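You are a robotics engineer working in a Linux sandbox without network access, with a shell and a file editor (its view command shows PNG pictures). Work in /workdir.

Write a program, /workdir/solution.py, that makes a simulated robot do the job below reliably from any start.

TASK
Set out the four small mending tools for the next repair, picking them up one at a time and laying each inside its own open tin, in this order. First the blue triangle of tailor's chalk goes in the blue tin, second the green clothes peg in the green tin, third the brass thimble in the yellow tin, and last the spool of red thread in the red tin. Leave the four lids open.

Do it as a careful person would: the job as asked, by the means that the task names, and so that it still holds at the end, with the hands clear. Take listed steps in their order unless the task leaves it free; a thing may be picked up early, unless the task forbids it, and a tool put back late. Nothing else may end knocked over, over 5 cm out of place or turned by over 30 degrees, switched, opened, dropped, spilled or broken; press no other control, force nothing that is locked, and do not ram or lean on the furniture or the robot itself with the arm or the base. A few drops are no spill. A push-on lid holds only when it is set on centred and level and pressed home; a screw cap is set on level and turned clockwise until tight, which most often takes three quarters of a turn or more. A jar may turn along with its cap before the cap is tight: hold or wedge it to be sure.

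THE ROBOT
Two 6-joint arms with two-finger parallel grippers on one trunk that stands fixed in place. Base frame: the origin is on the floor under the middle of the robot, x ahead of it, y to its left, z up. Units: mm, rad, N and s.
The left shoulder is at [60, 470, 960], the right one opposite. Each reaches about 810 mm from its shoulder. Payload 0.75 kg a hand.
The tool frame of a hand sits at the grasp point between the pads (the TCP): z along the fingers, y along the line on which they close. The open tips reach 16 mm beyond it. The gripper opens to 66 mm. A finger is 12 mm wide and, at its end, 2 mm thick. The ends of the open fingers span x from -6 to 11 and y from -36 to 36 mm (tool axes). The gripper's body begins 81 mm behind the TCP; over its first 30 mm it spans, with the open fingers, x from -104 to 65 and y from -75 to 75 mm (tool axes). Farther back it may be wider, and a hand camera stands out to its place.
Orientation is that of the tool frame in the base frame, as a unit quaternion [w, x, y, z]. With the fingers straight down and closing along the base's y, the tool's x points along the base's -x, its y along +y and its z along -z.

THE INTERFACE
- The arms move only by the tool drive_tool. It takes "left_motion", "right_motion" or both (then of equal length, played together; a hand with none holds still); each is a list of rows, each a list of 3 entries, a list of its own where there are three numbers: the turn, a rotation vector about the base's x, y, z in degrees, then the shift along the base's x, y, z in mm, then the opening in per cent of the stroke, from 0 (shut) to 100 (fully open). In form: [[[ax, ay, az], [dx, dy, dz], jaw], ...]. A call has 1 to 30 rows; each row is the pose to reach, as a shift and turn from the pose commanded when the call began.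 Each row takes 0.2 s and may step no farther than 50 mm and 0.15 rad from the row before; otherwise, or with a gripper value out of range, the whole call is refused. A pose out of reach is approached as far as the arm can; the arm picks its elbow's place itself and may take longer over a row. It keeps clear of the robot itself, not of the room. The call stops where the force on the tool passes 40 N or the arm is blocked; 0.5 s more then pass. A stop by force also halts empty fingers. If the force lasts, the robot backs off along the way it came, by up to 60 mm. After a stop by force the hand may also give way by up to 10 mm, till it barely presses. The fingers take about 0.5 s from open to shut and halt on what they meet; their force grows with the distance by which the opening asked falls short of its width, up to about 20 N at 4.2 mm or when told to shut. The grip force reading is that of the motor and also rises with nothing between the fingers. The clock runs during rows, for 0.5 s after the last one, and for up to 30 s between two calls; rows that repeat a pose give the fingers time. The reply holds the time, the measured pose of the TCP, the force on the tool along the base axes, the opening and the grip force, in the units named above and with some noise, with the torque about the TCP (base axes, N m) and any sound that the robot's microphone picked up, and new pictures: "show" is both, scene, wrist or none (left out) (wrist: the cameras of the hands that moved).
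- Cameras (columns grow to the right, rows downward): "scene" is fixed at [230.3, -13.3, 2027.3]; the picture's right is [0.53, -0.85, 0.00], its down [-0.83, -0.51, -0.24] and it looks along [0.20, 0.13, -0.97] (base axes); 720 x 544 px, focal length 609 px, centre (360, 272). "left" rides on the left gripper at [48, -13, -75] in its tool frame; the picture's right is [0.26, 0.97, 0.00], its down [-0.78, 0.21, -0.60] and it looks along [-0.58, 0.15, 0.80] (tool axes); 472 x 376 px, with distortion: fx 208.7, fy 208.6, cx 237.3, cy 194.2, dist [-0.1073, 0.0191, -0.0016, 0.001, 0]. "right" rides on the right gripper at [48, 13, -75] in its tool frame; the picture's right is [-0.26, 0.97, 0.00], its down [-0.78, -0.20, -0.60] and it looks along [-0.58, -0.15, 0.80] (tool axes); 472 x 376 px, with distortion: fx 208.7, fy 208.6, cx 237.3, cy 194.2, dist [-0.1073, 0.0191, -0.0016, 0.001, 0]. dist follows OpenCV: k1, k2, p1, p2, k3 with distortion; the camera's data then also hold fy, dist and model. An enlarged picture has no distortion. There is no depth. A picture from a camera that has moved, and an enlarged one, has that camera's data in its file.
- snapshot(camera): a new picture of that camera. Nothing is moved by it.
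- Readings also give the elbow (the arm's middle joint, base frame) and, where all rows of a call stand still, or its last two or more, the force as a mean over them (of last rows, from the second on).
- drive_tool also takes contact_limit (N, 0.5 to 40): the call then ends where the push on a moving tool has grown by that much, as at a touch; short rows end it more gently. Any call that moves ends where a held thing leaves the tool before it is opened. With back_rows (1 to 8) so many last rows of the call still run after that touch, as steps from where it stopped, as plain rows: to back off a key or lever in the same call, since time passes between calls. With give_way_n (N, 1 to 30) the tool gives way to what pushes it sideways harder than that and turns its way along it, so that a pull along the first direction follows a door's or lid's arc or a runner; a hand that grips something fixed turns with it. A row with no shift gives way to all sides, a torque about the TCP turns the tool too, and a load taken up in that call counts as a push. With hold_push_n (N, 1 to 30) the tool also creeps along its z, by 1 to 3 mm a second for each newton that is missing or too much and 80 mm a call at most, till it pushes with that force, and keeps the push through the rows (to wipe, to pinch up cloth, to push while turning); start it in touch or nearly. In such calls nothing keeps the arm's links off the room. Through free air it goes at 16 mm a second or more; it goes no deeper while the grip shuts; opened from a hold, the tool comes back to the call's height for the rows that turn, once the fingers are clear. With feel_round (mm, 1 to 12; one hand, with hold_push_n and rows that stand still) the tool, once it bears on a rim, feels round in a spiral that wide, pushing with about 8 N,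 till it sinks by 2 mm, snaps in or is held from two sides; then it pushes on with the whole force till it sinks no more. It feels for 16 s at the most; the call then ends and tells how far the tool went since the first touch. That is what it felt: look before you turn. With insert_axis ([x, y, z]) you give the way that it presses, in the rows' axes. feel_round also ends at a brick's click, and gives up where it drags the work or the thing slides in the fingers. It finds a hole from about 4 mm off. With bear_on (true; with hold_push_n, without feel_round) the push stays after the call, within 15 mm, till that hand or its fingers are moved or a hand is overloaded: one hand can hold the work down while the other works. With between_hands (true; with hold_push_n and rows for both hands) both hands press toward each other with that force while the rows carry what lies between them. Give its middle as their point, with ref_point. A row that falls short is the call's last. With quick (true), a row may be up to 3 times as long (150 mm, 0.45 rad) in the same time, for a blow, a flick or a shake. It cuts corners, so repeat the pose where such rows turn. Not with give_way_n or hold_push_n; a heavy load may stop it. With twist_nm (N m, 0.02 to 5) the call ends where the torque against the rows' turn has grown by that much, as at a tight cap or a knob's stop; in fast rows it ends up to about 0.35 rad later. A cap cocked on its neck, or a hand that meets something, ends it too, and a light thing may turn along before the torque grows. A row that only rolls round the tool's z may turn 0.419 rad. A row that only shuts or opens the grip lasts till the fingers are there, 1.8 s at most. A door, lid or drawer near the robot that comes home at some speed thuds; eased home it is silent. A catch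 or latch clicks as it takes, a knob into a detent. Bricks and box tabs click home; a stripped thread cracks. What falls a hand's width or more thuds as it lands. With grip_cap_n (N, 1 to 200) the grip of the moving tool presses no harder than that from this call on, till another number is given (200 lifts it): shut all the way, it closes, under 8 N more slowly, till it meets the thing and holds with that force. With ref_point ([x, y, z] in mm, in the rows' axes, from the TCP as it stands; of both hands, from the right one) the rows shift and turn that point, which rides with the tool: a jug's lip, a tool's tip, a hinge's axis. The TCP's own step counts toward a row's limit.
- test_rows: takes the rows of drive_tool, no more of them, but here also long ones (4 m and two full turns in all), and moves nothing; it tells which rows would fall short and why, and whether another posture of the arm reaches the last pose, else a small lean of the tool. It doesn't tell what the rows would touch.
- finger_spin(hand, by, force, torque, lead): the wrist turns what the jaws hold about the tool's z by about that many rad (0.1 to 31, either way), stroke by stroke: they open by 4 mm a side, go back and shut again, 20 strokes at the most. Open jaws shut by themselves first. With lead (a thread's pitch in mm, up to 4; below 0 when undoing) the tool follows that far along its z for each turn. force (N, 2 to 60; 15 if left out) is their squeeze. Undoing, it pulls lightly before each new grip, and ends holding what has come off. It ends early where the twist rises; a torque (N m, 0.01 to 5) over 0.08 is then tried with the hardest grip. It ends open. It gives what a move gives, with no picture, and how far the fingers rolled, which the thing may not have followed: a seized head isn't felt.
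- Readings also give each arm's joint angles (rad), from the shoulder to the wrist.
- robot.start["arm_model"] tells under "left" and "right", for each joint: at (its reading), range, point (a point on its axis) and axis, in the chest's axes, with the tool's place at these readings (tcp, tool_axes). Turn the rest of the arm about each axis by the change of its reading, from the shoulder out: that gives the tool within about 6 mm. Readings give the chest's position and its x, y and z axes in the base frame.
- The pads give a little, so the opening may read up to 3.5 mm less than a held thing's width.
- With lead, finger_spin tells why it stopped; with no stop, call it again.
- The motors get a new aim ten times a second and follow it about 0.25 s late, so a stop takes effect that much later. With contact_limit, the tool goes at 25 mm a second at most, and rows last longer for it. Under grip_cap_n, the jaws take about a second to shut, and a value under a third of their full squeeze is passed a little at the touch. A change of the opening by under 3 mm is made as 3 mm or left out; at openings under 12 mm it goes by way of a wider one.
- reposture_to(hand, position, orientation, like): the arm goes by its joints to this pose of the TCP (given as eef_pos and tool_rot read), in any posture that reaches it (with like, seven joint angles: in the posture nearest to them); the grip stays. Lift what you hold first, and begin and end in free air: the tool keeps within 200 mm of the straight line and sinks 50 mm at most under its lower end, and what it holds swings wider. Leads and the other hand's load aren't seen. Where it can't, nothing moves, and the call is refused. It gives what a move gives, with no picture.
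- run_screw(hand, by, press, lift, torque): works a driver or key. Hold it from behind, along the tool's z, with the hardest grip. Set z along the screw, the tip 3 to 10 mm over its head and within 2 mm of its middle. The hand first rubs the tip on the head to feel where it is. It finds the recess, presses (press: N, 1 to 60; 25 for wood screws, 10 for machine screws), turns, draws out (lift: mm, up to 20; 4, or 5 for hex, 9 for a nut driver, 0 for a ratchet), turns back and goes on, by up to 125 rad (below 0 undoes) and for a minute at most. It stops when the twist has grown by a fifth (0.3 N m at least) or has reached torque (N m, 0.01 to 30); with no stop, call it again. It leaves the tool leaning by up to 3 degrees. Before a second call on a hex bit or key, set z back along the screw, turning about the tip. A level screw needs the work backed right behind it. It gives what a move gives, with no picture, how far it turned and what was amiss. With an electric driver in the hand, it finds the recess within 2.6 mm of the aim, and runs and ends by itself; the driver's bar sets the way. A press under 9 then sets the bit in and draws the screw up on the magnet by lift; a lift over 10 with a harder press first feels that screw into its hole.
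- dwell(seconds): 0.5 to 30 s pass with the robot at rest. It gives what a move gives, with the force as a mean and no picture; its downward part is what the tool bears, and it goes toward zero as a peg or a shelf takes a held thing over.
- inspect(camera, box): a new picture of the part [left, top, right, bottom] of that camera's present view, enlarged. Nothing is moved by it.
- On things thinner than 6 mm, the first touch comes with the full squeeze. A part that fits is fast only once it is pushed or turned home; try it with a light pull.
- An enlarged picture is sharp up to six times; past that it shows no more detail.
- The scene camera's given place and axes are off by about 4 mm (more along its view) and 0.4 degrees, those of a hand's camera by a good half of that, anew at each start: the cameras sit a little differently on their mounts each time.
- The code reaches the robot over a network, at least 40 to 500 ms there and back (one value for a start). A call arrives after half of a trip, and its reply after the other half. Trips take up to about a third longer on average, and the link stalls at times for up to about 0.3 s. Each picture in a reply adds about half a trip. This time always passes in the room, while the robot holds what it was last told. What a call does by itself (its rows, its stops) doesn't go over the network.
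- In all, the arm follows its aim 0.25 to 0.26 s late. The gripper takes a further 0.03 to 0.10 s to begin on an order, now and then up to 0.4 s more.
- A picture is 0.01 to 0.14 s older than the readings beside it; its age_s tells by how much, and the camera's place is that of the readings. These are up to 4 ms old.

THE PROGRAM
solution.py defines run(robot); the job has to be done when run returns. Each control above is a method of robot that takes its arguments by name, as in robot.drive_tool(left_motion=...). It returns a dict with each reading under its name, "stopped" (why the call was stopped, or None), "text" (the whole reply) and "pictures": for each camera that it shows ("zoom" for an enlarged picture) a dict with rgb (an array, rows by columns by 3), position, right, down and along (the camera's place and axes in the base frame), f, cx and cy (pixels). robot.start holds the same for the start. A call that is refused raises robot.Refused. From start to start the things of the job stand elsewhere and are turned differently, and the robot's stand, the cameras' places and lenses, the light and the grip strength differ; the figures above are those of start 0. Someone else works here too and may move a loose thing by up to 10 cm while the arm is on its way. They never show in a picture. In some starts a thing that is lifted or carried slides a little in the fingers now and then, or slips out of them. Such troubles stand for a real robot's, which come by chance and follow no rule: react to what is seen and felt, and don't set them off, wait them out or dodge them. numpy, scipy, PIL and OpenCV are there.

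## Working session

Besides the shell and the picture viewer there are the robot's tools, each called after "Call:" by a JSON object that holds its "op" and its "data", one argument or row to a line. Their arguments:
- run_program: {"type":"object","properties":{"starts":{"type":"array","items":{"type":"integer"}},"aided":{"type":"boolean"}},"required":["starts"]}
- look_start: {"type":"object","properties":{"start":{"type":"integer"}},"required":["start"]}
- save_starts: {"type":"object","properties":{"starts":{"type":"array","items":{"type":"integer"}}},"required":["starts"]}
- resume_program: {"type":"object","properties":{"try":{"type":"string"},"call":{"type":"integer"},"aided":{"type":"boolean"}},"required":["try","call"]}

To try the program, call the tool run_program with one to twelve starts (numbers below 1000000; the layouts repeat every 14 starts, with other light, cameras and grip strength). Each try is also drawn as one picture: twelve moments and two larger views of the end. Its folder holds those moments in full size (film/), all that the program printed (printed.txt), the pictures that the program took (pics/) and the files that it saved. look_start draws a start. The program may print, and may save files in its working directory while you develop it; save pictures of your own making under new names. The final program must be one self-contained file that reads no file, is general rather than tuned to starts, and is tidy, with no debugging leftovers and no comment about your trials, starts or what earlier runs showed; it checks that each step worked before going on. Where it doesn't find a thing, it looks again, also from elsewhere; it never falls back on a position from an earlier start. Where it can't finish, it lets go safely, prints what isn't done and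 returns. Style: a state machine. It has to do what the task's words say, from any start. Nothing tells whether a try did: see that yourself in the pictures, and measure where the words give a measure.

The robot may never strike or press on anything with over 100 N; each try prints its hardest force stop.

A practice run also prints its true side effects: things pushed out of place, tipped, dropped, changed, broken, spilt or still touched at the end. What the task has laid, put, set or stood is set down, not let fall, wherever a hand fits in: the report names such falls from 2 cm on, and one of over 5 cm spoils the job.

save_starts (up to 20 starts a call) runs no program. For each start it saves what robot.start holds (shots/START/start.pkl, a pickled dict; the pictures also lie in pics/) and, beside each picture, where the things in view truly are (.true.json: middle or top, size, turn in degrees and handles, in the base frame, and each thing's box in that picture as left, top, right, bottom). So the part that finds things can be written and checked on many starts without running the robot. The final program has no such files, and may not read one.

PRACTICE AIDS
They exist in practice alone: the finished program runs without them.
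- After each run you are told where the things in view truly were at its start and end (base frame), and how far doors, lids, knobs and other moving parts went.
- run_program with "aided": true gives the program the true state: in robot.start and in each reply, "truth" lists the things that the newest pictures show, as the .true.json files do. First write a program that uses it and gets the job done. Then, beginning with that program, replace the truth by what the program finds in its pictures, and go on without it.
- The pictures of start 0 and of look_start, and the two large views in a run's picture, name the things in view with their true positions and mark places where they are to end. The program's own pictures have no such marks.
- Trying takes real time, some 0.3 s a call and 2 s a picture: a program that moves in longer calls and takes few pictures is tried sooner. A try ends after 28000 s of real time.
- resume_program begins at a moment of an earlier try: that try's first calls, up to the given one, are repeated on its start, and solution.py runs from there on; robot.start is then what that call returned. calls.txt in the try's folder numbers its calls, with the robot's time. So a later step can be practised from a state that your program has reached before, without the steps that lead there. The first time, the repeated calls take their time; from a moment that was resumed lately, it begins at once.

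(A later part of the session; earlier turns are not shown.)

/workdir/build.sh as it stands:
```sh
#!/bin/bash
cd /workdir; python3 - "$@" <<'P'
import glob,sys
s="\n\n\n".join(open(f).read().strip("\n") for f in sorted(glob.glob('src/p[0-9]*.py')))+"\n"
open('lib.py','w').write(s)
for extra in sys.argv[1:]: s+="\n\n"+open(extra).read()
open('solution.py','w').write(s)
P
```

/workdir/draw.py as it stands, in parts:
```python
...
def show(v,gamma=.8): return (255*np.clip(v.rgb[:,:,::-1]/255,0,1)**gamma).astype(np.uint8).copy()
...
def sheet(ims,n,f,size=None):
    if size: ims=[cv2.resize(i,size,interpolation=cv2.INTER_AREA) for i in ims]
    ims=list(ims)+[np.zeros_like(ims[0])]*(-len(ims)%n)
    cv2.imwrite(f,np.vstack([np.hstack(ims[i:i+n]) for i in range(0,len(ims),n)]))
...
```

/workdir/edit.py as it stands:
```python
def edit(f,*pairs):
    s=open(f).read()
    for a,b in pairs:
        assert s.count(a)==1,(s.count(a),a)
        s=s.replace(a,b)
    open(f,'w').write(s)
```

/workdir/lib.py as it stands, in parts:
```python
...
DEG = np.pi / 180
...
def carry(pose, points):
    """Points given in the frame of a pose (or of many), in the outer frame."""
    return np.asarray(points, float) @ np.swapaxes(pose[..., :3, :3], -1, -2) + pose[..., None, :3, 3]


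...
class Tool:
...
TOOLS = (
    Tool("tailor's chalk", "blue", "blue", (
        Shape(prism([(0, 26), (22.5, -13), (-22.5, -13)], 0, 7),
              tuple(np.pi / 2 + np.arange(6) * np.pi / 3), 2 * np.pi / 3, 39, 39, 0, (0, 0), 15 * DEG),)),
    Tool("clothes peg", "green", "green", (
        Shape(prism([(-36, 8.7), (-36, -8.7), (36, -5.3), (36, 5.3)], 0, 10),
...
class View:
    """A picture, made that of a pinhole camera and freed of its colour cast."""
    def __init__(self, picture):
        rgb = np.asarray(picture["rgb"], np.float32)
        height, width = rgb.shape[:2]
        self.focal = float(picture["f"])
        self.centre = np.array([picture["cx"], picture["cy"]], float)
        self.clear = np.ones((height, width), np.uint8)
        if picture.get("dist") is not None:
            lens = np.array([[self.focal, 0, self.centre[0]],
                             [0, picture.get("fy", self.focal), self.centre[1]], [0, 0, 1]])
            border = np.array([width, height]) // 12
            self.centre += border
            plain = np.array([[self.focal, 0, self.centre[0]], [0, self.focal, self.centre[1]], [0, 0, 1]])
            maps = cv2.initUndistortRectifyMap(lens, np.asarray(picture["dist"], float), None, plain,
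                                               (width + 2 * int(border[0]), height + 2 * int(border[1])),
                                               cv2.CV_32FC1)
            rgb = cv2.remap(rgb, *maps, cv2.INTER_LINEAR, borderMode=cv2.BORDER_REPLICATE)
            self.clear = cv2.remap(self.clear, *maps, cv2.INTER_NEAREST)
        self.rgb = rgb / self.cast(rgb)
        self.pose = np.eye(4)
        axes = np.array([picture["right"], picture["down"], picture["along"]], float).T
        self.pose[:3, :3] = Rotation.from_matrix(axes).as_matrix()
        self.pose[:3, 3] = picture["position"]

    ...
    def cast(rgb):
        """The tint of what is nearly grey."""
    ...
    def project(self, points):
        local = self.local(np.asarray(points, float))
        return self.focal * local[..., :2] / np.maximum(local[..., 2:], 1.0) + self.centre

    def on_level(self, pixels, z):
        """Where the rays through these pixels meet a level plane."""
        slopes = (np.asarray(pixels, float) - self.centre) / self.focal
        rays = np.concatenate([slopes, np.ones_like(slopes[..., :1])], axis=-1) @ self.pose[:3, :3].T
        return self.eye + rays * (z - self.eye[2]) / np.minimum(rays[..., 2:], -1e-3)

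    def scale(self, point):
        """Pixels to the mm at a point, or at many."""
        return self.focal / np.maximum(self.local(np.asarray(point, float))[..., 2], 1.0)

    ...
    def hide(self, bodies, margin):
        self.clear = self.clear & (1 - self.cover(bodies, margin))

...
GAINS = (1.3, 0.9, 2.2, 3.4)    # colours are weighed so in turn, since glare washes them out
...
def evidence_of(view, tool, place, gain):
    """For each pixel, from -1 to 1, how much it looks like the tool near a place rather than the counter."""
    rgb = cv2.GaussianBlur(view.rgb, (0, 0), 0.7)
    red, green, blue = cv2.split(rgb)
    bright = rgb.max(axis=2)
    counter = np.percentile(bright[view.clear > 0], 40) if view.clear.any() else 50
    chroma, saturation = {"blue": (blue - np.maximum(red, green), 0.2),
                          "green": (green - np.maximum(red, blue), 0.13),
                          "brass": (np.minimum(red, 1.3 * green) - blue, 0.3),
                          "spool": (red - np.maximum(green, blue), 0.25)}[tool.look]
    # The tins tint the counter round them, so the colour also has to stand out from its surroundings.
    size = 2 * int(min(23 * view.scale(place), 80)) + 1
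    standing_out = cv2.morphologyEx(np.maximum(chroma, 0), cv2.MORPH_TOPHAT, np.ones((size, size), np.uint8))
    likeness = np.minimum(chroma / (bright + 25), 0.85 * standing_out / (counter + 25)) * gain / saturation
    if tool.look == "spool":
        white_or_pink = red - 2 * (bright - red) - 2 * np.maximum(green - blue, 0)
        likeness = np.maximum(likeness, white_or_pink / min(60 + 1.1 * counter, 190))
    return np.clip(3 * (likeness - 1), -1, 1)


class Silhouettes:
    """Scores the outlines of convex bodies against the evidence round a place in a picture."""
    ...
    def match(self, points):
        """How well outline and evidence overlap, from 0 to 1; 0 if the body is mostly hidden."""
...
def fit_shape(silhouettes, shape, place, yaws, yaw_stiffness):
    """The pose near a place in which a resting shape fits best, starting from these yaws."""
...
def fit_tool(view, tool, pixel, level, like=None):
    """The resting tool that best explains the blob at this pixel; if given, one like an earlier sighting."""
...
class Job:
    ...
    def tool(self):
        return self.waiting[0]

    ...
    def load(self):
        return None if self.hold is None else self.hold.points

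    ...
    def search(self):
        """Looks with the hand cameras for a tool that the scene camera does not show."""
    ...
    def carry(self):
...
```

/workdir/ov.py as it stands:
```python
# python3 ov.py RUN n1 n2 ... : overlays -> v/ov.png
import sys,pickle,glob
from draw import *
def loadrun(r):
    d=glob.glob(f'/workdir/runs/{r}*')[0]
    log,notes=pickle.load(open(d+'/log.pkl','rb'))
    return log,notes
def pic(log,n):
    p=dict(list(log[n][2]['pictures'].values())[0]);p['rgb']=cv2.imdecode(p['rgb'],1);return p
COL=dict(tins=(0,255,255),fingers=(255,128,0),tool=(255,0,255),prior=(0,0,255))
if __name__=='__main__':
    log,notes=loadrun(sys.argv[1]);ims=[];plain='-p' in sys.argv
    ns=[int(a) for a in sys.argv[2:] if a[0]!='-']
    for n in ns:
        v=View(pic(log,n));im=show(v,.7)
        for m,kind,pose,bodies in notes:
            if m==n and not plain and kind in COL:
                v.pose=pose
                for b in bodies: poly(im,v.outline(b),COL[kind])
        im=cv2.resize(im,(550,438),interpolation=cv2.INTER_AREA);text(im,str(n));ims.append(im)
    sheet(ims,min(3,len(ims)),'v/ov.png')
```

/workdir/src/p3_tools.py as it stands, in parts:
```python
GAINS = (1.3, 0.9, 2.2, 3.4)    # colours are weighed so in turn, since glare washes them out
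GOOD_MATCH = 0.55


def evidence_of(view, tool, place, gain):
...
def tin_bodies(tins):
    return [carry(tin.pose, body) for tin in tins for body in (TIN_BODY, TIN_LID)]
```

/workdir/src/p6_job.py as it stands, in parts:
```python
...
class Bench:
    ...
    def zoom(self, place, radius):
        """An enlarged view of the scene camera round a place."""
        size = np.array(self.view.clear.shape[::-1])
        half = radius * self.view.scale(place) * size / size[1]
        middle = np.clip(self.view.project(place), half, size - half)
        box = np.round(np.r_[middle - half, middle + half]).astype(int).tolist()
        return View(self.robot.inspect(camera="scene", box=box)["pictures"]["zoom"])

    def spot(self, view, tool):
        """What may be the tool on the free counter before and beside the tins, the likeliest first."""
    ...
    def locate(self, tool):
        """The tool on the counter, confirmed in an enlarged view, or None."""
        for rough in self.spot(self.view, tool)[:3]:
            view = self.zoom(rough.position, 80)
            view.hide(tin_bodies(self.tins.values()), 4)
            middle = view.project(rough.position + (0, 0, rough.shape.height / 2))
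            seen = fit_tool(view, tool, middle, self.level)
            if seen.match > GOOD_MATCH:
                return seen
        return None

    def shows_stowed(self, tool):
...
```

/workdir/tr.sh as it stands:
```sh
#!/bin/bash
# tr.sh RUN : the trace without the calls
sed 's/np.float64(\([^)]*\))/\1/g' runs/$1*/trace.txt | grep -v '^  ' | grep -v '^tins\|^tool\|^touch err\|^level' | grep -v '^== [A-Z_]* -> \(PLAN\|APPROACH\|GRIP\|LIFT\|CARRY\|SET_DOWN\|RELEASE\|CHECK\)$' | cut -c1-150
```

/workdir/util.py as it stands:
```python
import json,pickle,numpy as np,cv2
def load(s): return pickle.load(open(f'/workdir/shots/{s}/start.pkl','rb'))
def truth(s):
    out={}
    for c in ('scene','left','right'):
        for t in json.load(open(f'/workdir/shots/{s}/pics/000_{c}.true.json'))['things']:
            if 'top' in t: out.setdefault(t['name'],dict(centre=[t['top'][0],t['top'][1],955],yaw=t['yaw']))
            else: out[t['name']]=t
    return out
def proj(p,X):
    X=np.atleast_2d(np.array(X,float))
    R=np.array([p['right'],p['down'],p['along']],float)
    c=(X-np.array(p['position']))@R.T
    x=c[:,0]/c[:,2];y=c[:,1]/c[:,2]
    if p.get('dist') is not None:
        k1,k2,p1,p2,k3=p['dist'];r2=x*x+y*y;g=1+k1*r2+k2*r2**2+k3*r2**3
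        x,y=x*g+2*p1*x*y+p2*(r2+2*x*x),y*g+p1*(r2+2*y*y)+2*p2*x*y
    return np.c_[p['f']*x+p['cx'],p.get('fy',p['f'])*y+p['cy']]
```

```bash
cd /workdir; for r in 103 106; do echo "#### $r"; sed 's/np.float64(\([^)]*\))/\1/g' runs/014_start$r/trace.txt | grep -B4 -A1 '^!! sight_tool' | cut -c1-170; grep '^locate' runs/014_start$r/trace.txt; done
```

```text
#### 103
  180 r t217 12 [1.5, -2.5, 0.4] [-1.7, 324.6, -122.7] -> [275.5, -240.0, 1068.8] F [1.8, 0.7, 6.6] o 65.9   
  181 snapshot {'camera': 'right'}
  align {'y': (52, 0.83), 'r': (144, 0.97)}
tins ['yellow', 'red'] err [0.3 8.3 0.9 | 1.7 2.1 1.3] sd [1.0 2.6 2.5 | 0.4 0.6 0.6] mount [ 5. -1.  0.] at [274.5 -231.7 1052.8 y-0.8 l-0.5,-3.1]
!! sight_tool the tool rests otherwise than it seemed
!! approach the tool rests otherwise than it seemed
--
== APPROACH -> GRIP
  195 snapshot {'camera': 'right'}
  align {'g': (4, 0.75), 'y': (45, 1.0), 'r': (25, 0.96)}
tins ['yellow', 'red'] err [-1.3 8.3 2.1 | 1.1 3.4 0.5] sd [0.6 1.0 1.2 | 0.5 0.4 0.2] mount [ 5. -1.  0.] at [328.1 -224.2 982.5 y167.5 l-2.8,-11.5]
!! sight_tool the tool does not lie as it did
!! grip the tool does not lie as it did
--
  204 r t255 11 [2.1, -1.7, -0.6] [7.7, 273.4, -118.6] -> [289.8, -297.0, 1063.6] F [1.2, 0.5, 8.0] o 65.9   
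  205 snapshot {'camera': 'right'}
  align {'y': (6, 1.0), 'r': (124, 1.0)}
tins ['red'] err [0.5 11.1 3.8 | 2.3 2.2 1.1] sd [1.0 2.5 2.7 | 0.6 0.7 0.6] mount [ 5. -1. -0.] at [288.3 -285.8 1050.6 y-0.6 l1.4,-1.4]
!! sight_tool the tool rests otherwise than it seemed
!! approach the tool rests otherwise than it seemed
locate blue#0 (345.6 306.5 929.3) y133 m0.90
locate green#0 (329.4 45.5 929.3) y89 m0.84
locate brass#0 (328.6 -93.8 929.3) y0 m0.90
locate spool#1 (324.3 -233.5 929.3) y68 m0.92
locate spool#1 (331.6 -284.3 929.3) y69 m0.78
#### 106
  121 r t192 8 [-12.4, -6.0, 51.7] [6.5, -2.7, -7.6] -> [364.5, -229.3, 1019.4] F [10.4, 10.5, 3.8] o 41.0   
  122 snapshot {'camera': 'right'}
  align {'y': (42, 0.9), 'r': (36, 0.86)}
tins ['yellow', 'red'] err [2.5 -1.6 1.3 | 0.2 0.4 -0.4] sd [1.3 1.8 2.4 | 0.9 0.6 0.3] mount [ 2.   2.  -0.3] at [374.9 -232.3 1005.6 y186.1 l0.5,-14.1]
!! sight_tool the tool does not lie as it did
!! approach the tool does not lie as it did
--
  133 r t226 8 [-12.1, -5.7, 51.4] [8.8, -3.0, -7.1] -> [366.6, -227.7, 1020.9] F [11.4, 10.7, 4.4] o 41.0   
  134 snapshot {'camera': 'right'}
  align {'y': (43, 0.88), 'r': (37, 0.84)}
tins ['yellow', 'red'] err [2.9 -1.5 0.4 | 0.3 0.5 -0.5] sd [1.2 1.7 2.4 | 0.9 0.5 0.3] mount [ 2.   2.  -0.5] at [377.1 -230.8 1006.0 y184.8 l-0.1,-13.3]
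!! sight_tool the tool does not lie as it did
!! approach the tool does not lie as it did
--
  145 r t260 8 [-12.1, -6.3, 51.8] [8.5, -3.2, -7.5] -> [363.3, -229.3, 1018.8] F [12.5, 10.8, 4.1] o 41.0   
  146 snapshot {'camera': 'right'}
  align {'y': (42, 0.88), 'r': (34, 0.82)}
tins ['yellow', 'red'] err [3.2 -1.5 0.3 | 0.3 0.6 -0.4] sd [1.4 2.2 2.4 | 1.0 0.6 0.3] mount [ 2.   2.  -0.5] at [374.4 -232.3 1004.0 y186.5 l1.1,-13.7]
!! sight_tool the tool does not lie as it did
!! approach the tool does not lie as it did
--
== APPROACH -> GRIP
  166 snapshot {'camera': 'right'}
  align {'y': (35, 0.89)}
tins ['yellow'] err [3.9 -0.7 -0.8 | -0.1 -0.1 -0.4] sd [1.0 2.0 0.8 | 0.9 0.7 0.7] mount [ 2.   2.  -0.5] at [349.8 -122.3 956.5 y119.2 l-13.3,-8.2]
!! sight_tool the tool does not lie as it did
!! grip the tool does not lie as it did
locate blue#0 (393.6 250.0 923.8) y133 m0.97
locate green#0 (378.8 37.2 923.8) y90 m0.88
locate brass#1 (381.8 -226.3 923.8) y-172 m0.73
locate brass#1 (381.9 -226.2 923.8) y-173 m0.73
locate brass#1 (381.9 -226.5 923.8) y-172 m0.72
locate brass#0 (351.3 -119.0 923.8) y0 m0.91
locate brass#0 (416.4 -49.0 923.8) y0 m0.88
locate spool#0 (380.1 -232.8 923.8) y0 m0.92
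```

```bash
cd /workdir; ./tr.sh 014_start110 | grep -v '^plan\|^sight'
```

```text
locate blue#0 (327.7 263.8 920.9) y129 m0.92
touched; off by [-0.4 -0.5 1.2 y-0.0 l-0.1,-0.1]
touched; off by [-0.7 -0.7 0.1 y0.6 l-0.2,0.1]
touched; off by [2.2 3.4 -0.2 y-0.1 l0.5,-0.0]
!! carry stopped in row 4 (left hand): the held thing left the tool; the commanded pose is now the measured one
== RECOVER -> SURVEY
locate blue#0 (283.9 218.9 920.9) y36 m0.90
touched; off by [0.5 -0.1 0.1 y0.2 l-0.1,-0.1]
== CARRY -> ALIGN
touched; off by [0.5 0.2 0.1 y0.4 l0.1,-0.2]
lies_in blue True
== CHECK -> SURVEY
locate green#0 (301.4 -0.6 920.9) y-61 m0.89
touched; off by [2.1 -1.2 0.6 y-0.2 l-0.0,-0.4]
== CARRY -> ALIGN
touched; off by [-0.6 -0.3 0.6 y0.1 l0.2,0.1]
lies_in green True
== CHECK -> SURVEY
locate brass#0 (323.0 -144.1 920.9) y0 m0.94
touched; off by [-0.7 -0.4 1.2 y-0.1 l-0.1,-0.2]
touched; off by [-0.0 1.1 -0.1 y0.4 l-0.0,0.3]
touched; off by [0.2 0.5 -0.1 y0.3 l-0.3,0.5]
SLID [-6.   0.   4.5] [0. 0. 0.]
== CARRY -> ALIGN
SLID [-1.3  0.   9.1] [ 0. 30.  0.]
touched; off by [-0.5 -0.2 -11.5 y0.2 l-0.1,0.2]
lies_in yellow True
== CHECK -> SURVEY
locate spool#0 (323.2 -273.9 920.9) y0 m0.96
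== CARRY -> ALIGN
touched; off by [1.4 -0.7 -0.6 y-0.0 l-0.1,-0.4]
lies_in red True
== CHECK -> CLEAR
== CLEAR -> END
```

```bash
cd /workdir; grep -n "snapshot\|inspect\|^locate\|^sight" runs/014_start106/trace.txt | sed -n '/locate green/,$p' | sed -n 14,40p | cut -c1-150; grep -n "inspect" runs/014_start103/trace.txt
```

```text
193:  112 snapshot {'camera': 'left'}
201:  116 snapshot {'camera': 'scene'}
203:  117 inspect {'camera': 'scene', 'box': [171, 191, 295, 284]}
204:locate brass#1 (381.8 -226.3 923.8) y-172 m0.73
210:  119 snapshot {'camera': 'right'}
214:sight brass#1 (375.4 -229.6 923.8) y-170 m0.57 in hand [-24.2   5.5 112.7]
217:  122 snapshot {'camera': 'right'}
228:  128 snapshot {'camera': 'scene'}
230:  129 inspect {'camera': 'scene', 'box': [171, 191, 295, 284]}
231:locate brass#1 (381.9 -226.2 923.8) y-173 m0.73
237:  131 snapshot {'camera': 'right'}
241:sight brass#1 (374.3 -228.8 923.8) y-172 m0.55 in hand [-35.2   6.7 109.9]
244:  134 snapshot {'camera': 'right'}
255:  140 snapshot {'camera': 'scene'}
257:  141 inspect {'camera': 'scene', 'box': [171, 191, 295, 285]}
258:locate brass#1 (381.9 -226.5 923.8) y-172 m0.72
264:  143 snapshot {'camera': 'right'}
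268:sight brass#1 (373.8 -229.6 923.8) y-169 m0.59 in hand [-32.    5.2 112. ]
271:  146 snapshot {'camera': 'right'}
282:  152 snapshot {'camera': 'scene'}
284:  153 inspect {'camera': 'scene', 'box': [225, 220, 350, 314]}
285:locate brass#0 (351.3 -119.0 923.8) y0 m0.91
291:  155 snapshot {'camera': 'right'}
295:sight brass#0 (350.4 -120.0 923.8) y0 m0.89 in hand [-42.4  10.6 110.4]
297:  157 snapshot {'camera': 'right'}
301:sight brass#0 (349.7 -120.6 923.8) y0 m0.89 in hand [-19.9  -2.1  84.5]
311:  166 snapshot {'camera': 'right'}
5:  4 inspect {'camera': 'scene', 'box': [323, 413, 496, 544]}
103:  60 inspect {'camera': 'scene', 'box': [231, 298, 378, 408]}
201:  116 inspect {'camera': 'scene', 'box': [186, 248, 322, 350]}
306:  179 inspect {'camera': 'scene', 'box': [152, 207, 279, 303]}
360:  203 inspect {'camera': 'scene', 'box': [136, 193, 260, 287]}
```

```bash
cd /workdir; cat > /tmp/a.py <<'E'
import sys; sys.path.insert(0,'/workdir')
from ov import *
log,notes=loadrun('014_start106')
l2,n2=loadrun('014_start103')
ims=[pic(log,116)['rgb'],pic(log,117)['rgb'],pic(log,119)['rgb'],pic(log,153)['rgb'],pic(l2,179)['rgb'],pic(l2,203)['rgb']]
ims=[cv2.resize(i,(540,408),interpolation=cv2.INTER_AREA) for i in ims]
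im=np.vstack([np.hstack(ims[:3]),np.hstack(ims[3:])])
cv2.imwrite('v/ov.png',im[...,::-1])
E
python3 /tmp/a.py
```

```text
(no output)
```

View /workdir/v/ov.png

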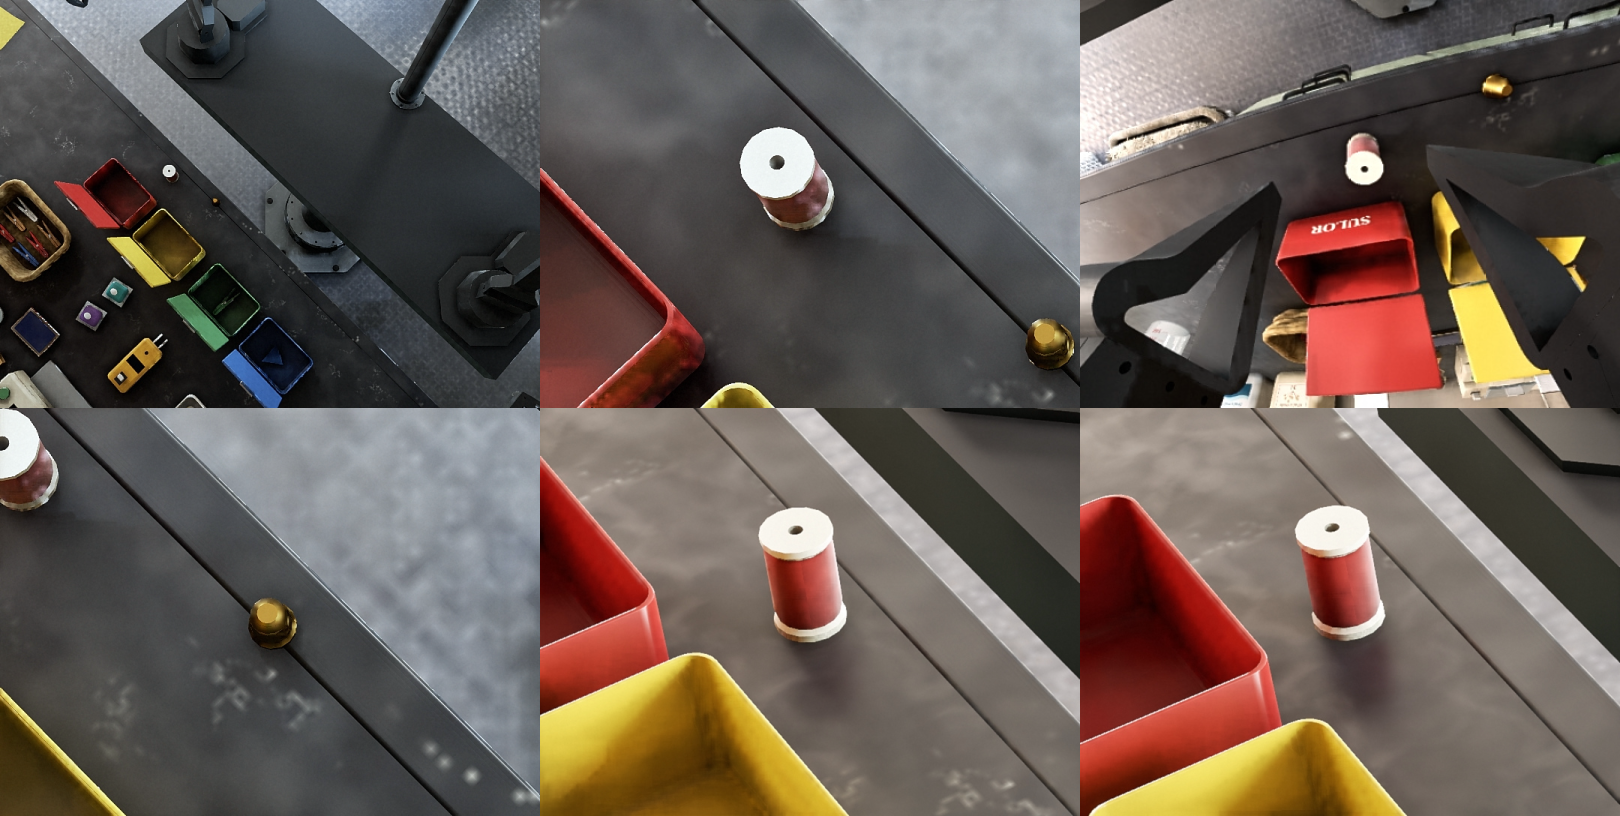

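```bash
cd /workdir; cat > /tmp/a.py <<'E'
import sys; sys.path.insert(0,'/workdir')
from ov import *
ims=[]
for run,n,k,pos in (('014_start106',117,2,(380,-232,923.8)),('014_start106',119,2,(378,-232,923.8)),('014_start103',179,3,(329,-226,929.3)),('014_start103',203,3,(335,-277,929.3))):
    log,notes=loadrun(run);p=pic(log,n);v=View(p);tool=TOOLS[k]
    N=[x for x in notes if x[0]==n and x[1]=='tool'];v.pose=N[-1][2]
    print(run,n,'cast',View.cast(p['rgb'].astype(np.float32)).round(2))
    c=np.array(pos);u=v.project(c+(0,0,15));h=int(v.scale(c)*50);z=110/h
    M=np.array([[z,0,110-z*u[0]],[0,z,110-z*u[1]]])
    row=[cv2.warpAffine(show(v,1),M,(220,220))]
    for g in GAINS:
        e=evidence_of(v,tool,c,g);s=Silhouettes(v,e,c);out=[]
        for shape in tool.shapes:
            pose=fit_shape(s,shape,v.on_level(u,c[2]+shape.height/2)-(0,0,shape.height/2),np.arange(0,shape.period+1e-6,15*DEG),0)
            out.append(round(s.match(carry(pose,shape.points)),2))
        print('  gain',g,out)
        row.append(cv2.warpAffine(np.dstack([((e+1)*127).astype(np.uint8)]*3),M,(220,220)))
    ims+=row
sheet(ims,5,'v/ov.png')
E
python3 /tmp/a.py; cat t_loc.py
```

```text
014_start106 117 cast [0.98 1.   1.01]
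  gain 1.3 [np.float64(0.28), np.float64(0.26)]
  gain 0.9 [np.float64(0.02), np.float64(0.02)]
  gain 2.2 [np.float64(0.58), np.float64(0.72)]
  gain 3.4 [np.float64(0.56), np.float64(0.74)]
014_start106 119 cast [1.06 0.98 0.96]
  gain 1.3 [np.float64(0.0), np.float64(0.01)]
  gain 0.9 [0.0, 0.0]
  gain 2.2 [np.float64(0.57), np.float64(0.69)]
  gain 3.4 [np.float64(0.52), np.float64(0.69)]
014_start103 179 cast [1.08 1.   0.93]
  gain 1.3 [np.float64(0.86), np.float64(0.92)]
  gain 0.9 [np.float64(0.83), np.float64(0.91)]
  gain 2.2 [np.float64(0.88), np.float64(0.88)]
  gain 3.4 [np.float64(0.89), np.float64(0.87)]
014_start103 203 cast [1.08 1.   0.92]
  gain 1.3 [np.float64(0.69), np.float64(0.75)]
  gain 0.9 [np.float64(0.66), np.float64(0.74)]
  gain 2.2 [np.float64(0.7), np.float64(0.78)]
  gain 3.4 [np.float64(0.71), np.float64(0.78)]
# Bench.survey + spot on the saved starts
from util import load,truth
from draw import *
import sys,time
NM=['tailors chalk','clothes peg','thimble','thread spool']
class R:
    def __init__(s,st): s.start=st
    def snapshot(s,camera): return s.start
for s in map(int,sys.argv[1:]):
    st=load(s);T=truth(s);b=Bench(R(st));t0=time.process_time();b.survey();t1=time.process_time();o=[]
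    offs=[t.pose[:3,3]-T[c+' hinged tin']['centre']+[0,0,30] for c,t in b.tins.items() if c+' hinged tin' in T]
    off=np.median(offs,axis=0)
    for k,tool in enumerate(TOOLS):
        if tool.tin not in b.tins: o.append('NO TIN');continue
        S=b.spot(b.view,tool)
        if NM[k] not in T: o.append('hidden %s'%[round(a.match,2) for a in S]);continue
        if not S: o.append('NONE');continue
        a=S[0];e=np.linalg.norm((a.position-off-T[NM[k]]['centre'])[:2])
        o.append('%s%.0f s%d %.0f(%.0f)'%('BAD ' if e>12 else '',e,tool.shapes.index(a.shape),100*a.match,100*S[1].match if len(S)>1 else 0))
    print(s,'lv%.0f sp%.0f'%(b.level,np.abs(np.array(offs)-off).max()),' | '.join(o),'%.0f+%.0fs'%(t1-t0,time.process_time()-t1),flush=True)
```

View /workdir/v/ov.png

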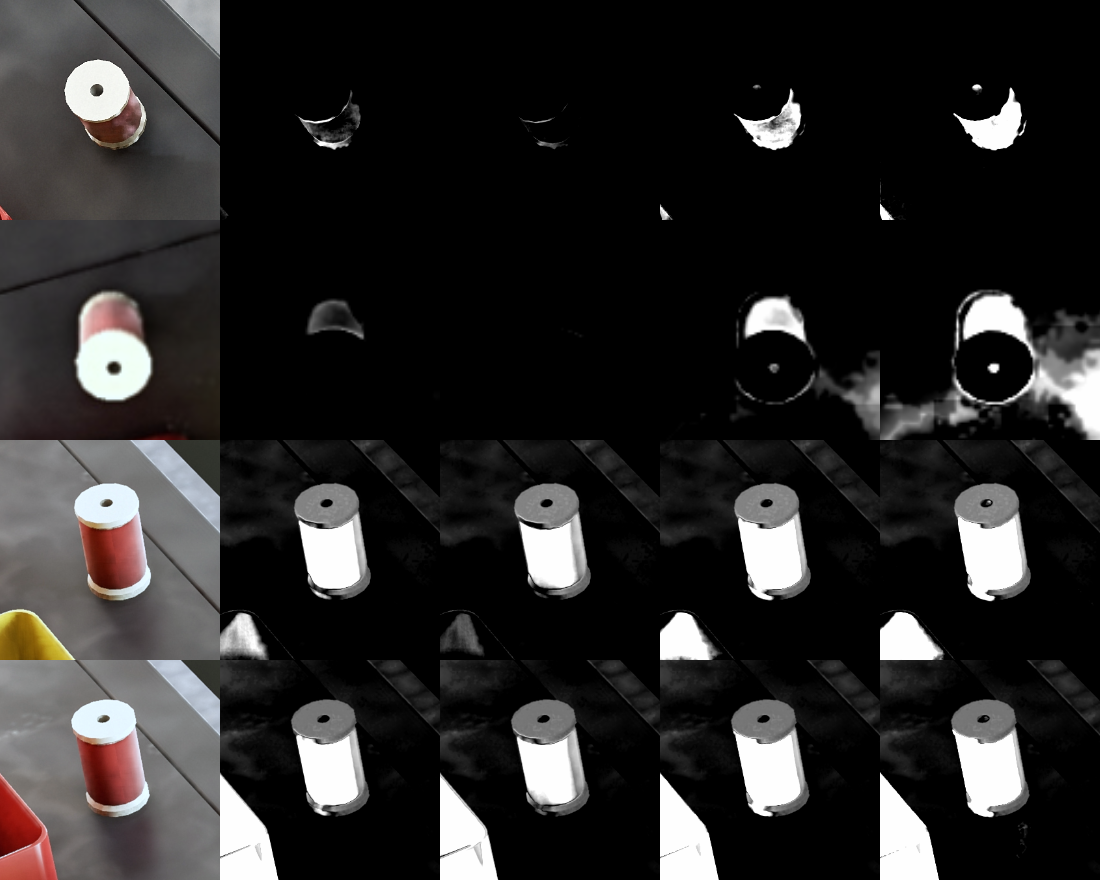

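```bash
cd /workdir; cat t_shape.py; cat util.py | head -30; head -20 draw.py
```

```text
# for thimble and spool hand views: match of each shape
from ov import *
import time
for r in sys.argv[1:]:
  for d in sorted(glob.glob(f'runs/{r}*')):
    log,notes=loadrun(d[5:]);o=[];last=None
    for m in sorted({x[0] for x in notes if x[1]=='tool'}):
        if log[m][0]=='snapshot' and log[m][1]['camera']=='scene': continue
        N=[x for x in notes if x[0]==m]
        if any(x[1]=='edges' for x in N): continue
        _,_,pose,b=[x for x in N if x[1]=='tool'][-1]
        if len(b[0]) not in (64,32): continue
        if log[m][0]=='snapshot' and next(l[2] for l in log[m::-1] if l[0]=='drive_tool')[log[m][1]['camera']+'_opening']<29: continue
        tool=TOOLS[2 if len(b[0])==64 else 3]
        v=View(pic(log,m));v.pose=pose
        for x in N:
            if x[1] in('fingers','tins'): v.hide(x[3],2 if x[1]=='fingers' else 4)
        c=b[0].mean(0);res=[]
        for sh in tool.shapes:
            res.append(fit_tool(v,Tool(tool.name,tool.look,tool.tin,(sh,)),v.project(c),b[0][:,2].min()).match)
        o.append(('\n   '+tool.look+' S' if log[m][0]=='inspect' else '')+'%d:%2.0f/%2.0f'%(m,100*res[0],100*res[1]))
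        if len(o)>34: break
    print(d[5:],' '.join(o),flush=True)
import json,pickle,numpy as np,cv2
def load(s): return pickle.load(open(f'/workdir/shots/{s}/start.pkl','rb'))
def truth(s):
    out={}
    for c in ('scene','left','right'):
        for t in json.load(open(f'/workdir/shots/{s}/pics/000_{c}.true.json'))['things']:
            if 'top' in t: out.setdefault(t['name'],dict(centre=[t['top'][0],t['top'][1],955],yaw=t['yaw']))
            else: out[t['name']]=t
    return out
def proj(p,X):
    X=np.atleast_2d(np.array(X,float))
    R=np.array([p['right'],p['down'],p['along']],float)
    c=(X-np.array(p['position']))@R.T
    x=c[:,0]/c[:,2];y=c[:,1]/c[:,2]
    if p.get('dist') is not None:
        k1,k2,p1,p2,k3=p['dist'];r2=x*x+y*y;g=1+k1*r2+k2*r2**2+k3*r2**3
        x,y=x*g+2*p1*x*y+p2*(r2+2*x*x),y*g+p1*(r2+2*y*y)+2*p2*x*y
    return np.c_[p['f']*x+p['cx'],p.get('fy',p['f'])*y+p['cy']]
from lib import *
def show(v,gamma=.8): return (255*np.clip(v.rgb[:,:,::-1]/255,0,1)**gamma).astype(np.uint8).copy()
def dots(im,uv,c=(255,0,255),r=1):
    for u in uv:
        if np.abs(u).max()<3000: cv2.circle(im,(int(u[0]*16),int(u[1]*16)),int(r*16),c,-1,cv2.LINE_AA,4)
def poly(im,o,c=(0,255,255)):
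    if o is not None: cv2.polylines(im,[(o*16).astype(np.int32)],True,c,1,cv2.LINE_AA,4)
def sheet(ims,n,f,size=None):
    if size: ims=[cv2.resize(i,size,interpolation=cv2.INTER_AREA) for i in ims]
    ims=list(ims)+[np.zeros_like(ims[0])]*(-len(ims)%n)
    cv2.imwrite(f,np.vstack([np.hstack(ims[i:i+n]) for i in range(0,len(ims),n)]))
def text(im,t,y=14): cv2.putText(im,t,(3,y),0,.45,(0,255,0),1,cv2.LINE_AA)
def scatter(x,y,c=None,title='',size=(290,230)):
    im=np.full((size[1],size[0],3),255,np.uint8);x=np.asarray(x,float);y=np.asarray(y,float)
    lo=np.array([x.min(),y.min()]);hi=np.array([x.max(),y.max()])+1e-9
    P=lambda a,b:(int(8+(a-lo[0])/(hi[0]-lo[0])*(size[0]-16)),int(size[1]-16-(b-lo[1])/(hi[1]-lo[1])*(size[1]-34)))
    cv2.line(im,P(lo[0],0),P(hi[0],0),(200,200,200));cv2.line(im,P(0,lo[1]),P(0,hi[1]),(200,200,200))
    c=np.zeros(len(x)) if c is None else (c-c.min())/(np.ptp(c)+1e-9)
    for a,b,k in zip(x,y,c): cv2.circle(im,P(a,b),2,(int(255*(1-k)),0,int(255*k)),-1)
    cv2.putText(im,'%s y %.2f..%.2f'%(title,lo[1],hi[1]),(2,11),0,.42,(0,0,0),1,cv2.LINE_AA);cv2.putText(im,'x %.1f..%.1f'%(lo[0],hi[0]),(2,size[1]-3),0,.42,(0,0,0),1,cv2.LINE_AA)
```

```bash
cd /workdir; cp lib.py v/lib_old.py; python3 - <<'E'
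from edit import edit
edit('src/p3_tools.py',('"brass": (np.minimum(red, 1.3 * green) - blue, 0.3),','"brass": (np.minimum(red - blue, 1.6 * (green - blue)), 0.3),'))
edit('src/p2_vision.py',('''        self.rgb = rgb / self.cast(rgb)
''','''        cast = self.cast(rgb)
        self.rgb = np.minimum(rgb / cast, 255 / cast.max())     # what is burnt out stays white
'''))
E
./build.sh dbg.py
cat > t_reg.py <<'E'
# t_reg.py MODULE RUNPREFIX.. : match of each shape in all recorded views of unheld tools -> v/reg_MODULE.pkl
import sys,pickle,glob,importlib
sys.path.insert(0,'v')
L=importlib.import_module(sys.argv[1]);globals().update(vars(L) | {'__name__':'x'})
from ov import loadrun,pic
out={}
for r in sys.argv[2:]:
  for d in sorted(glob.glob(f'runs/{r}*')):
    log,notes=loadrun(d[5:])
    for m in sorted({x[0] for x in notes if x[1]=='tool'}):
        if log[m][0]=='snapshot' and log[m][1]['camera']=='scene': continue
        N=[x for x in notes if x[0]==m]
        if any(x[1]=='edges' for x in N): continue
        _,_,pose,b=[x for x in N if x[1]=='tool'][-1]
        k={6:0,8:1,64:2,32:3}[len(b[0])];tool=TOOLS[k]
        v=View(pic(log,m));v.pose=pose
        for x in N:
            if x[1] in('fingers','tins'): v.hide(x[3],2 if x[1]=='fingers' else 4)
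        if log[m][0]=='inspect':
            T=[x for x in notes if x[1]=='tins'];v.hide(min(T,key=lambda x:abs(x[0]-m))[3],4)
        c=b[0].mean(0);res=[]
        for sh in tool.shapes:
            s=fit_tool(v,Tool(tool.name,tool.look,tool.tin,(sh,)),v.project(c),b[0][:,2].min());res.append((s.match,s.position))
        out[d[5:],m,log[m][0],k]=res
pickle.dump(out,open(f'v/reg_{sys.argv[1]}.pkl','wb'))
E
export OMP_NUM_THREADS=1 OPENBLAS_NUM_THREADS=1; (timeout 570 python3 t_reg.py lib_old 013 014 & timeout 570 python3 t_reg.py lib 013 014; wait); ls -la v/reg*
```

```text
-rw-r--r-- 1 agent agent 75956 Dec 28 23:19 v/reg_lib.pkl
-rw-r--r-- 1 agent agent 75956 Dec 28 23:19 v/reg_lib_old.pkl
```

```bash
cd /workdir; cat > t_cmp.py <<'E'
import pickle,numpy as np
A=pickle.load(open('v/reg_lib_old.pkl','rb'));B=pickle.load(open('v/reg_lib.pkl','rb'))
for k in range(4):
  for kind in('inspect','snapshot'):
    K=[x for x in A if x[3]==k and x[2]==kind]
    a=np.array([A[x][0][0] for x in K]);b=np.array([B[x][0][0] for x in K])
    sh=np.array([np.linalg.norm(A[x][0][1]-B[x][0][1]) for x in K])
    print(k,kind,len(K),'old',np.percentile(a,[0,5,25,50]).round(2),'new',np.percentile(b,[0,5,25,50]).round(2),'shift',np.percentile(sh,[50,95,100]).round(1))
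    for x in K:
        if B[x][0][0]<.7 or B[x][0][0]<A[x][0][0]-.06 or (k>1 and B[x][1][0]>B[x][0][0]+.0):
            print('    ',x[0][4:],x[1],[round(float(r[0]),2) for r in A[x]],[round(float(r[0]),2) for r in B[x]])
E
python3 t_cmp.py
```

```text
0 inspect 30 old [0.   0.46 0.91 0.94] new [0.   0.53 0.91 0.94] shift [0.  0.1 9.8]
     start38 23 [0.0] [0.0]
     start38 24 [0.42] [0.56]
     start38 25 [0.52] [0.52]
0 snapshot 118 old [0.18 0.87 0.89 0.93] new [0.18 0.87 0.89 0.93] shift [0. 0. 0.]
     start38 27 [0.18] [0.18]
1 inspect 24 old [0.   0.84 0.87 0.88] new [0.   0.84 0.87 0.88] shift [0.  0.1 0.1]
     start100 123 [0.0] [0.0]
1 snapshot 94 old [0.87 0.88 0.89 0.91] new [0.87 0.88 0.89 0.91] shift [0.  0.  0.1]
2 inspect 26 old [0.57 0.58 0.9  0.92] new [0.55 0.61 0.9  0.92] shift [0.  1.7 3.6]
     start38 194 [0.91, 0.9] [0.92, 0.93]
     start103 116 [0.9, 0.89] [0.89, 0.9]
     start106 117 [0.58, 0.74] [0.61, 0.76]
     start106 129 [0.57, 0.73] [0.62, 0.76]
     start106 141 [0.59, 0.73] [0.55, 0.59]
2 snapshot 110 old [0.21 0.82 0.87 0.89] new [0.07 0.82 0.87 0.89] shift [0.1 0.3 5.6]
     start25 151 [0.89, 0.92] [0.91, 0.91]
     start62 120 [0.88, 0.93] [0.88, 0.93]
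     start70 120 [0.88, 0.92] [0.89, 0.93]
     start100 128 [0.86, 0.9] [0.87, 0.9]
     start102 176 [0.94, 0.8] [0.86, 0.8]
     start106 119 [0.6, 0.7] [0.07, 0.06]
     start106 131 [0.58, 0.74] [0.17, 0.16]
     start106 134 [0.21, 0.19] [0.18, 0.16]
     start106 143 [0.57, 0.73] [0.08, 0.08]
     start106 175 [0.86, 0.87] [0.88, 0.89]
     start106 199 [0.92, 0.73] [0.85, 0.63]
     start108 123 [0.86, 0.91] [0.89, 0.91]
     start109 138 [0.9, 0.92] [0.9, 0.92]
3 inspect 24 old [0.71 0.88 0.94 0.95] new [0.88 0.89 0.94 0.95] shift [0.  0.1 0.6]
     start103 179 [0.88, 0.92] [0.91, 0.92]
     start103 203 [0.71, 0.78] [0.89, 0.9]
3 snapshot 105 old [0.88 0.91 0.95 0.96] new [0.89 0.92 0.95 0.96] shift [0.  0.  0.3]
```

```bash
cd /workdir; grep -n -B3 -A4 "^  123 " runs/014_start100/trace.txt | cut -c1-200; python3 - <<'E'
from edit import edit
edit('src/p3_tools.py',('"brass": (np.minimum(red - blue, 1.6 * (green - blue)), 0.3),','"brass": (np.minimum(red - blue, 3 * (green - blue) - 0.8 * (red - blue)), 0.3),'))
E
./build.sh dbg.py; export OMP_NUM_THREADS=1 OPENBLAS_NUM_THREADS=1; timeout 570 python3 t_reg.py lib 013 014; python3 t_cmp.py | sed -n '/^2 inspect/,/^3 inspect/p'
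```

```text
206-  121 l t175 3 [-1.0, -3.5, -0.1] [-2.3, -4.1, -28.2] -> [276.4, 564.3, 1175.4] F [9.6, 1.3, 10.6] o 25.5   
207-  122 snapshot {'camera': 'scene'}
208-level 925.6708189776616 {'b': (539.4, 152.1, -0.2), 'g': (533.0, -2.2, -0.8), 'y': (536.1, -162.8, -1.0), 'r': (534.6, -321.9, -1.0)}
209:  123 inspect {'camera': 'scene', 'box': [578, 422, 720, 529]}
210-locate None
211-== SURVEY -> PEER
212-  124 inspect {'camera': 'scene', 'box': [232, 341, 385, 456]}
213-lies_in green True
2 inspect 26 old [0.57 0.58 0.9  0.92] new [0.39 0.42 0.89 0.92] shift [0.1 5.6 5.8]
     start25 149 [0.87, 0.91] [0.88, 0.89]
     start38 194 [0.91, 0.9] [0.92, 0.93]
     start103 116 [0.9, 0.89] [0.89, 0.9]
     start106 117 [0.58, 0.74] [0.39, 0.41]
     start106 129 [0.57, 0.73] [0.4, 0.42]
     start106 141 [0.59, 0.73] [0.48, 0.5]
2 snapshot 110 old [0.21 0.82 0.87 0.89] new [0.04 0.73 0.86 0.88] shift [0.2 0.5 5.7]
     start47 160 [0.93, 0.74] [0.87, 0.71]
     start55 161 [0.88, 0.67] [0.79, 0.61]
     start62 120 [0.88, 0.93] [0.88, 0.92]
     start65 144 [0.87, 0.69] [0.8, 0.63]
     start66 124 [0.91, 0.94] [0.92, 0.93]
     start70 120 [0.88, 0.92] [0.89, 0.92]
     start100 128 [0.86, 0.9] [0.86, 0.9]
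     start101 142 [0.85, 0.67] [0.62, 0.55]
     start101 147 [0.78, 0.64] [0.7, 0.57]
     start104 128 [0.91, 0.86] [0.91, 0.95]
     start106 119 [0.6, 0.7] [0.04, 0.04]
     start106 131 [0.58, 0.74] [0.1, 0.09]
     start106 134 [0.21, 0.19] [0.11, 0.11]
     start106 143 [0.57, 0.73] [0.06, 0.05]
     start106 199 [0.92, 0.73] [0.78, 0.6]
     start107 142 [0.92, 0.75] [0.82, 0.72]
     start108 123 [0.86, 0.91] [0.89, 0.9]
     start109 138 [0.9, 0.92] [0.9, 0.92]
3 inspect 24 old [0.71 0.88 0.94 0.95] new [0.88 0.89 0.94 0.95] shift [0.  0.1 0.6]
```

```bash
cd /workdir; python3 - <<'E'
from edit import edit
edit('src/p3_tools.py',('"brass": (np.minimum(red - blue, 3 * (green - blue) - 0.8 * (red - blue)), 0.3),','"brass": (np.minimum(red - blue, 2.8 * (green - blue) - 0.35 * (red - blue)), 0.3),'),
('GOOD_MATCH = 0.55\n','GOOD_MATCH = 0.55\nSURE_MATCH = 0.86\n'),
('> 0.86:','> SURE_MATCH:'))
edit('src/p6_job.py',('''        for rough in self.spot(self.view, tool)[:3]:
            view = self.zoom(rough.position, 80)
            view.hide(tin_bodies(self.tins.values()), 4)
            middle = view.project(rough.position + (0, 0, rough.shape.height / 2))
            seen = fit_tool(view, tool, middle, self.level)
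            if seen.match > GOOD_MATCH:
                return seen
        return None
''','''        best = None
        for rough in self.spot(self.view, tool)[:3]:
            view = self.zoom(rough.position, 80)
            view.hide(tin_bodies(self.tins.values()), 4)
            middle = view.project(rough.position + (0, 0, rough.shape.height / 2))
            seen = fit_tool(view, tool, middle, self.level)
            if seen.match > (best.match + 0.05 if best else GOOD_MATCH):
                best = seen
            if seen.match > SURE_MATCH:
                break
        return best
'''))
E
./build.sh dbg.py; export OMP_NUM_THREADS=1 OPENBLAS_NUM_THREADS=1; (timeout 570 python3 t_loc.py $(seq 0 59) > v/loc.txt 2>&1 &  timeout 570 python3 t_reg.py lib 013 014; wait); python3 t_cmp.py | sed -n '/^2 inspect/,/^3 inspect/p'; wc -l v/loc.txt; grep "BAD\|NO\|hidden" v/loc.txt
```

```text
2 inspect 26 old [0.57 0.58 0.9  0.92] new [0.54 0.64 0.9  0.93] shift [0.1 2.5 5.8]
     start101 118 [0.89, 0.87] [0.87, 0.88]
     start106 117 [0.58, 0.74] [0.64, 0.72]
     start106 129 [0.57, 0.73] [0.64, 0.72]
     start106 141 [0.59, 0.73] [0.54, 0.57]
2 snapshot 110 old [0.21 0.82 0.87 0.89] new [0.11 0.82 0.88 0.9 ] shift [0.2 0.5 5.8]
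     start25 151 [0.89, 0.92] [0.9, 0.92]
     start100 128 [0.86, 0.9] [0.87, 0.92]
     start105 128 [0.9, 0.9] [0.92, 0.92]
     start106 119 [0.6, 0.7] [0.11, 0.1]
     start106 131 [0.58, 0.74] [0.18, 0.17]
     start106 134 [0.21, 0.19] [0.22, 0.19]
     start106 143 [0.57, 0.73] [0.13, 0.14]
     start106 155 [0.88, 0.91] [0.88, 0.91]
     start106 199 [0.92, 0.73] [0.81, 0.64]
     start108 123 [0.86, 0.91] [0.91, 0.92]
     start110 159 [0.89, 0.87] [0.9, 0.91]
3 inspect 24 old [0.71 0.88 0.94 0.95] new [0.88 0.89 0.94 0.95] shift [0.  0.1 0.6]
57 v/loc.txt
7 lv924 sp1 9 s0 88(0) | 3 s0 87(0) | 1 s0 86(45) | BAD 270 s0 70(62) 9+4s
9 lv931 sp1 1 s0 70(55) | NO TIN | 2 s0 83(82) | NO TIN 7+2s
21 lv919 sp1 6 s0 91(0) | BAD 19 s0 74(78) | 2 s1 83(0) | 2 s0 95(42) 8+4s
22 lv929 sp1 6 s0 90(0) | BAD 22 s0 67(0) | 2 s0 87(0) | 2 s0 91(0) 9+4s
23 lv930 sp1 7 s0 87(0) | 2 s0 92(0) | 4 s0 91(0) | NO TIN 9+2s
37 lv933 sp1 9 s0 85(0) | NO TIN | 2 s0 86(78) | 1 s0 95(68) 8+2s
```

```bash
cd /workdir; python3 - <<'E'
import glob,re
for d in sorted(glob.glob('runs/013*')+glob.glob('runs/014*')):
    L=open(d+'/trace.txt').read().split('\n');tool=None
    for i,l in enumerate(L):
        if l.startswith('sight '): s=l
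        if l.startswith('plan') : pass
        if l=='== GRIP -> LIFT' and 'blue' in s:
            os_=[];j=i-4
            while j<len(L) and not L[j].startswith('== SET_DOWN') and not L[j].startswith('!!'):
                m=re.search(r' o ([\d.]+)',L[j])
                if m and (not os_ or abs(float(m[1])-os_[-1])>.25): os_.append(float(m[1]))
                j+=1
            print(d[9:],s[s.index('y'):],os_,L[j][:40])
E
```

```text
start25 y70 m0.97 in hand [-0.5  0.7  0.1] [37.4, 37.1, 37.4] == SET_DOWN -> RELEASE
start37 y50 m0.95 in hand [ 0.2  0.7 -0. ] [37.2] == SET_DOWN -> RELEASE
start38 y68 m0.97 in hand [ 1.1 -1.8 -0.2] [38.8, 0.0] !! carry stopped in row 20 (left hand): 
start38 y87 m0.95 in hand [ 2.9 -1.1  0.2] [37.4] == SET_DOWN -> RELEASE
start47 y131 m0.95 in hand [1.3 0.7 0.4] [37.3] == SET_DOWN -> RELEASE
start55 y51 m0.94 in hand [-1.8  2.4 -0.5] [37.5] == SET_DOWN -> RELEASE
start60 y45 m0.94 in hand [-1.9  0.8 -0.3] [37.4] == SET_DOWN -> RELEASE
start62 y35 m0.95 in hand [0.9 1.9 0. ] [37.3] == SET_DOWN -> RELEASE
start65 y51 m0.95 in hand [ 0.3 -1.5  0.2] [37.4] == SET_DOWN -> RELEASE
start66 y70 m0.94 in hand [-0.7  1.1 -0.1] [37.2] == SET_DOWN -> RELEASE
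start70 y81 m0.96 in hand [-0.1  1.8  0.1] [37.2] == SET_DOWN -> RELEASE
start100 y149 m0.96 in hand [ 1.9 -1.7  0.3] [37.5, 37.2] == SET_DOWN -> RELEASE
start101 y41 m0.96 in hand [ 1.1  1.6 -0. ] [37.4] == SET_DOWN -> RELEASE
start102 y44 m0.94 in hand [-2.2  1.1 -0.2] [37.1] == SET_DOWN -> RELEASE
start103 y133 m0.97 in hand [-0.1 -0.7 -0.2] [37.3] == SET_DOWN -> RELEASE
start104 y34 m0.96 in hand [ 0.  -2.   0.4] [37.4] == SET_DOWN -> RELEASE
start105 y122 m0.97 in hand [0.9 0.8 0.2] [37.1] == SET_DOWN -> RELEASE
start106 y132 m0.97 in hand [-0.  -3.6  0.6] [37.2] == SET_DOWN -> RELEASE
start107 y50 m0.95 in hand [-0.5  1.6 -0.3] [37.3] == SET_DOWN -> RELEASE
start108 y70 m0.95 in hand [1.8 1.3 0.1] [37.4] == SET_DOWN -> RELEASE
start109 y69 m0.97 in hand [ 0.4 -2.2 -0.1] [37.2] == SET_DOWN -> RELEASE
start110 y131 m0.96 in hand [-0.8  2.2 -0.2] [37.2, 0.0] !! carry stopped in row 4 (left hand): t
start110 y36 m0.94 in hand [ 1.3 -0.6  0.1] [38.7] == SET_DOWN -> RELEASE
start111 y49 m0.84 in hand [ 1.  -2.5  0.6] [37.6, 37.3] == SET_DOWN -> RELEASE
```

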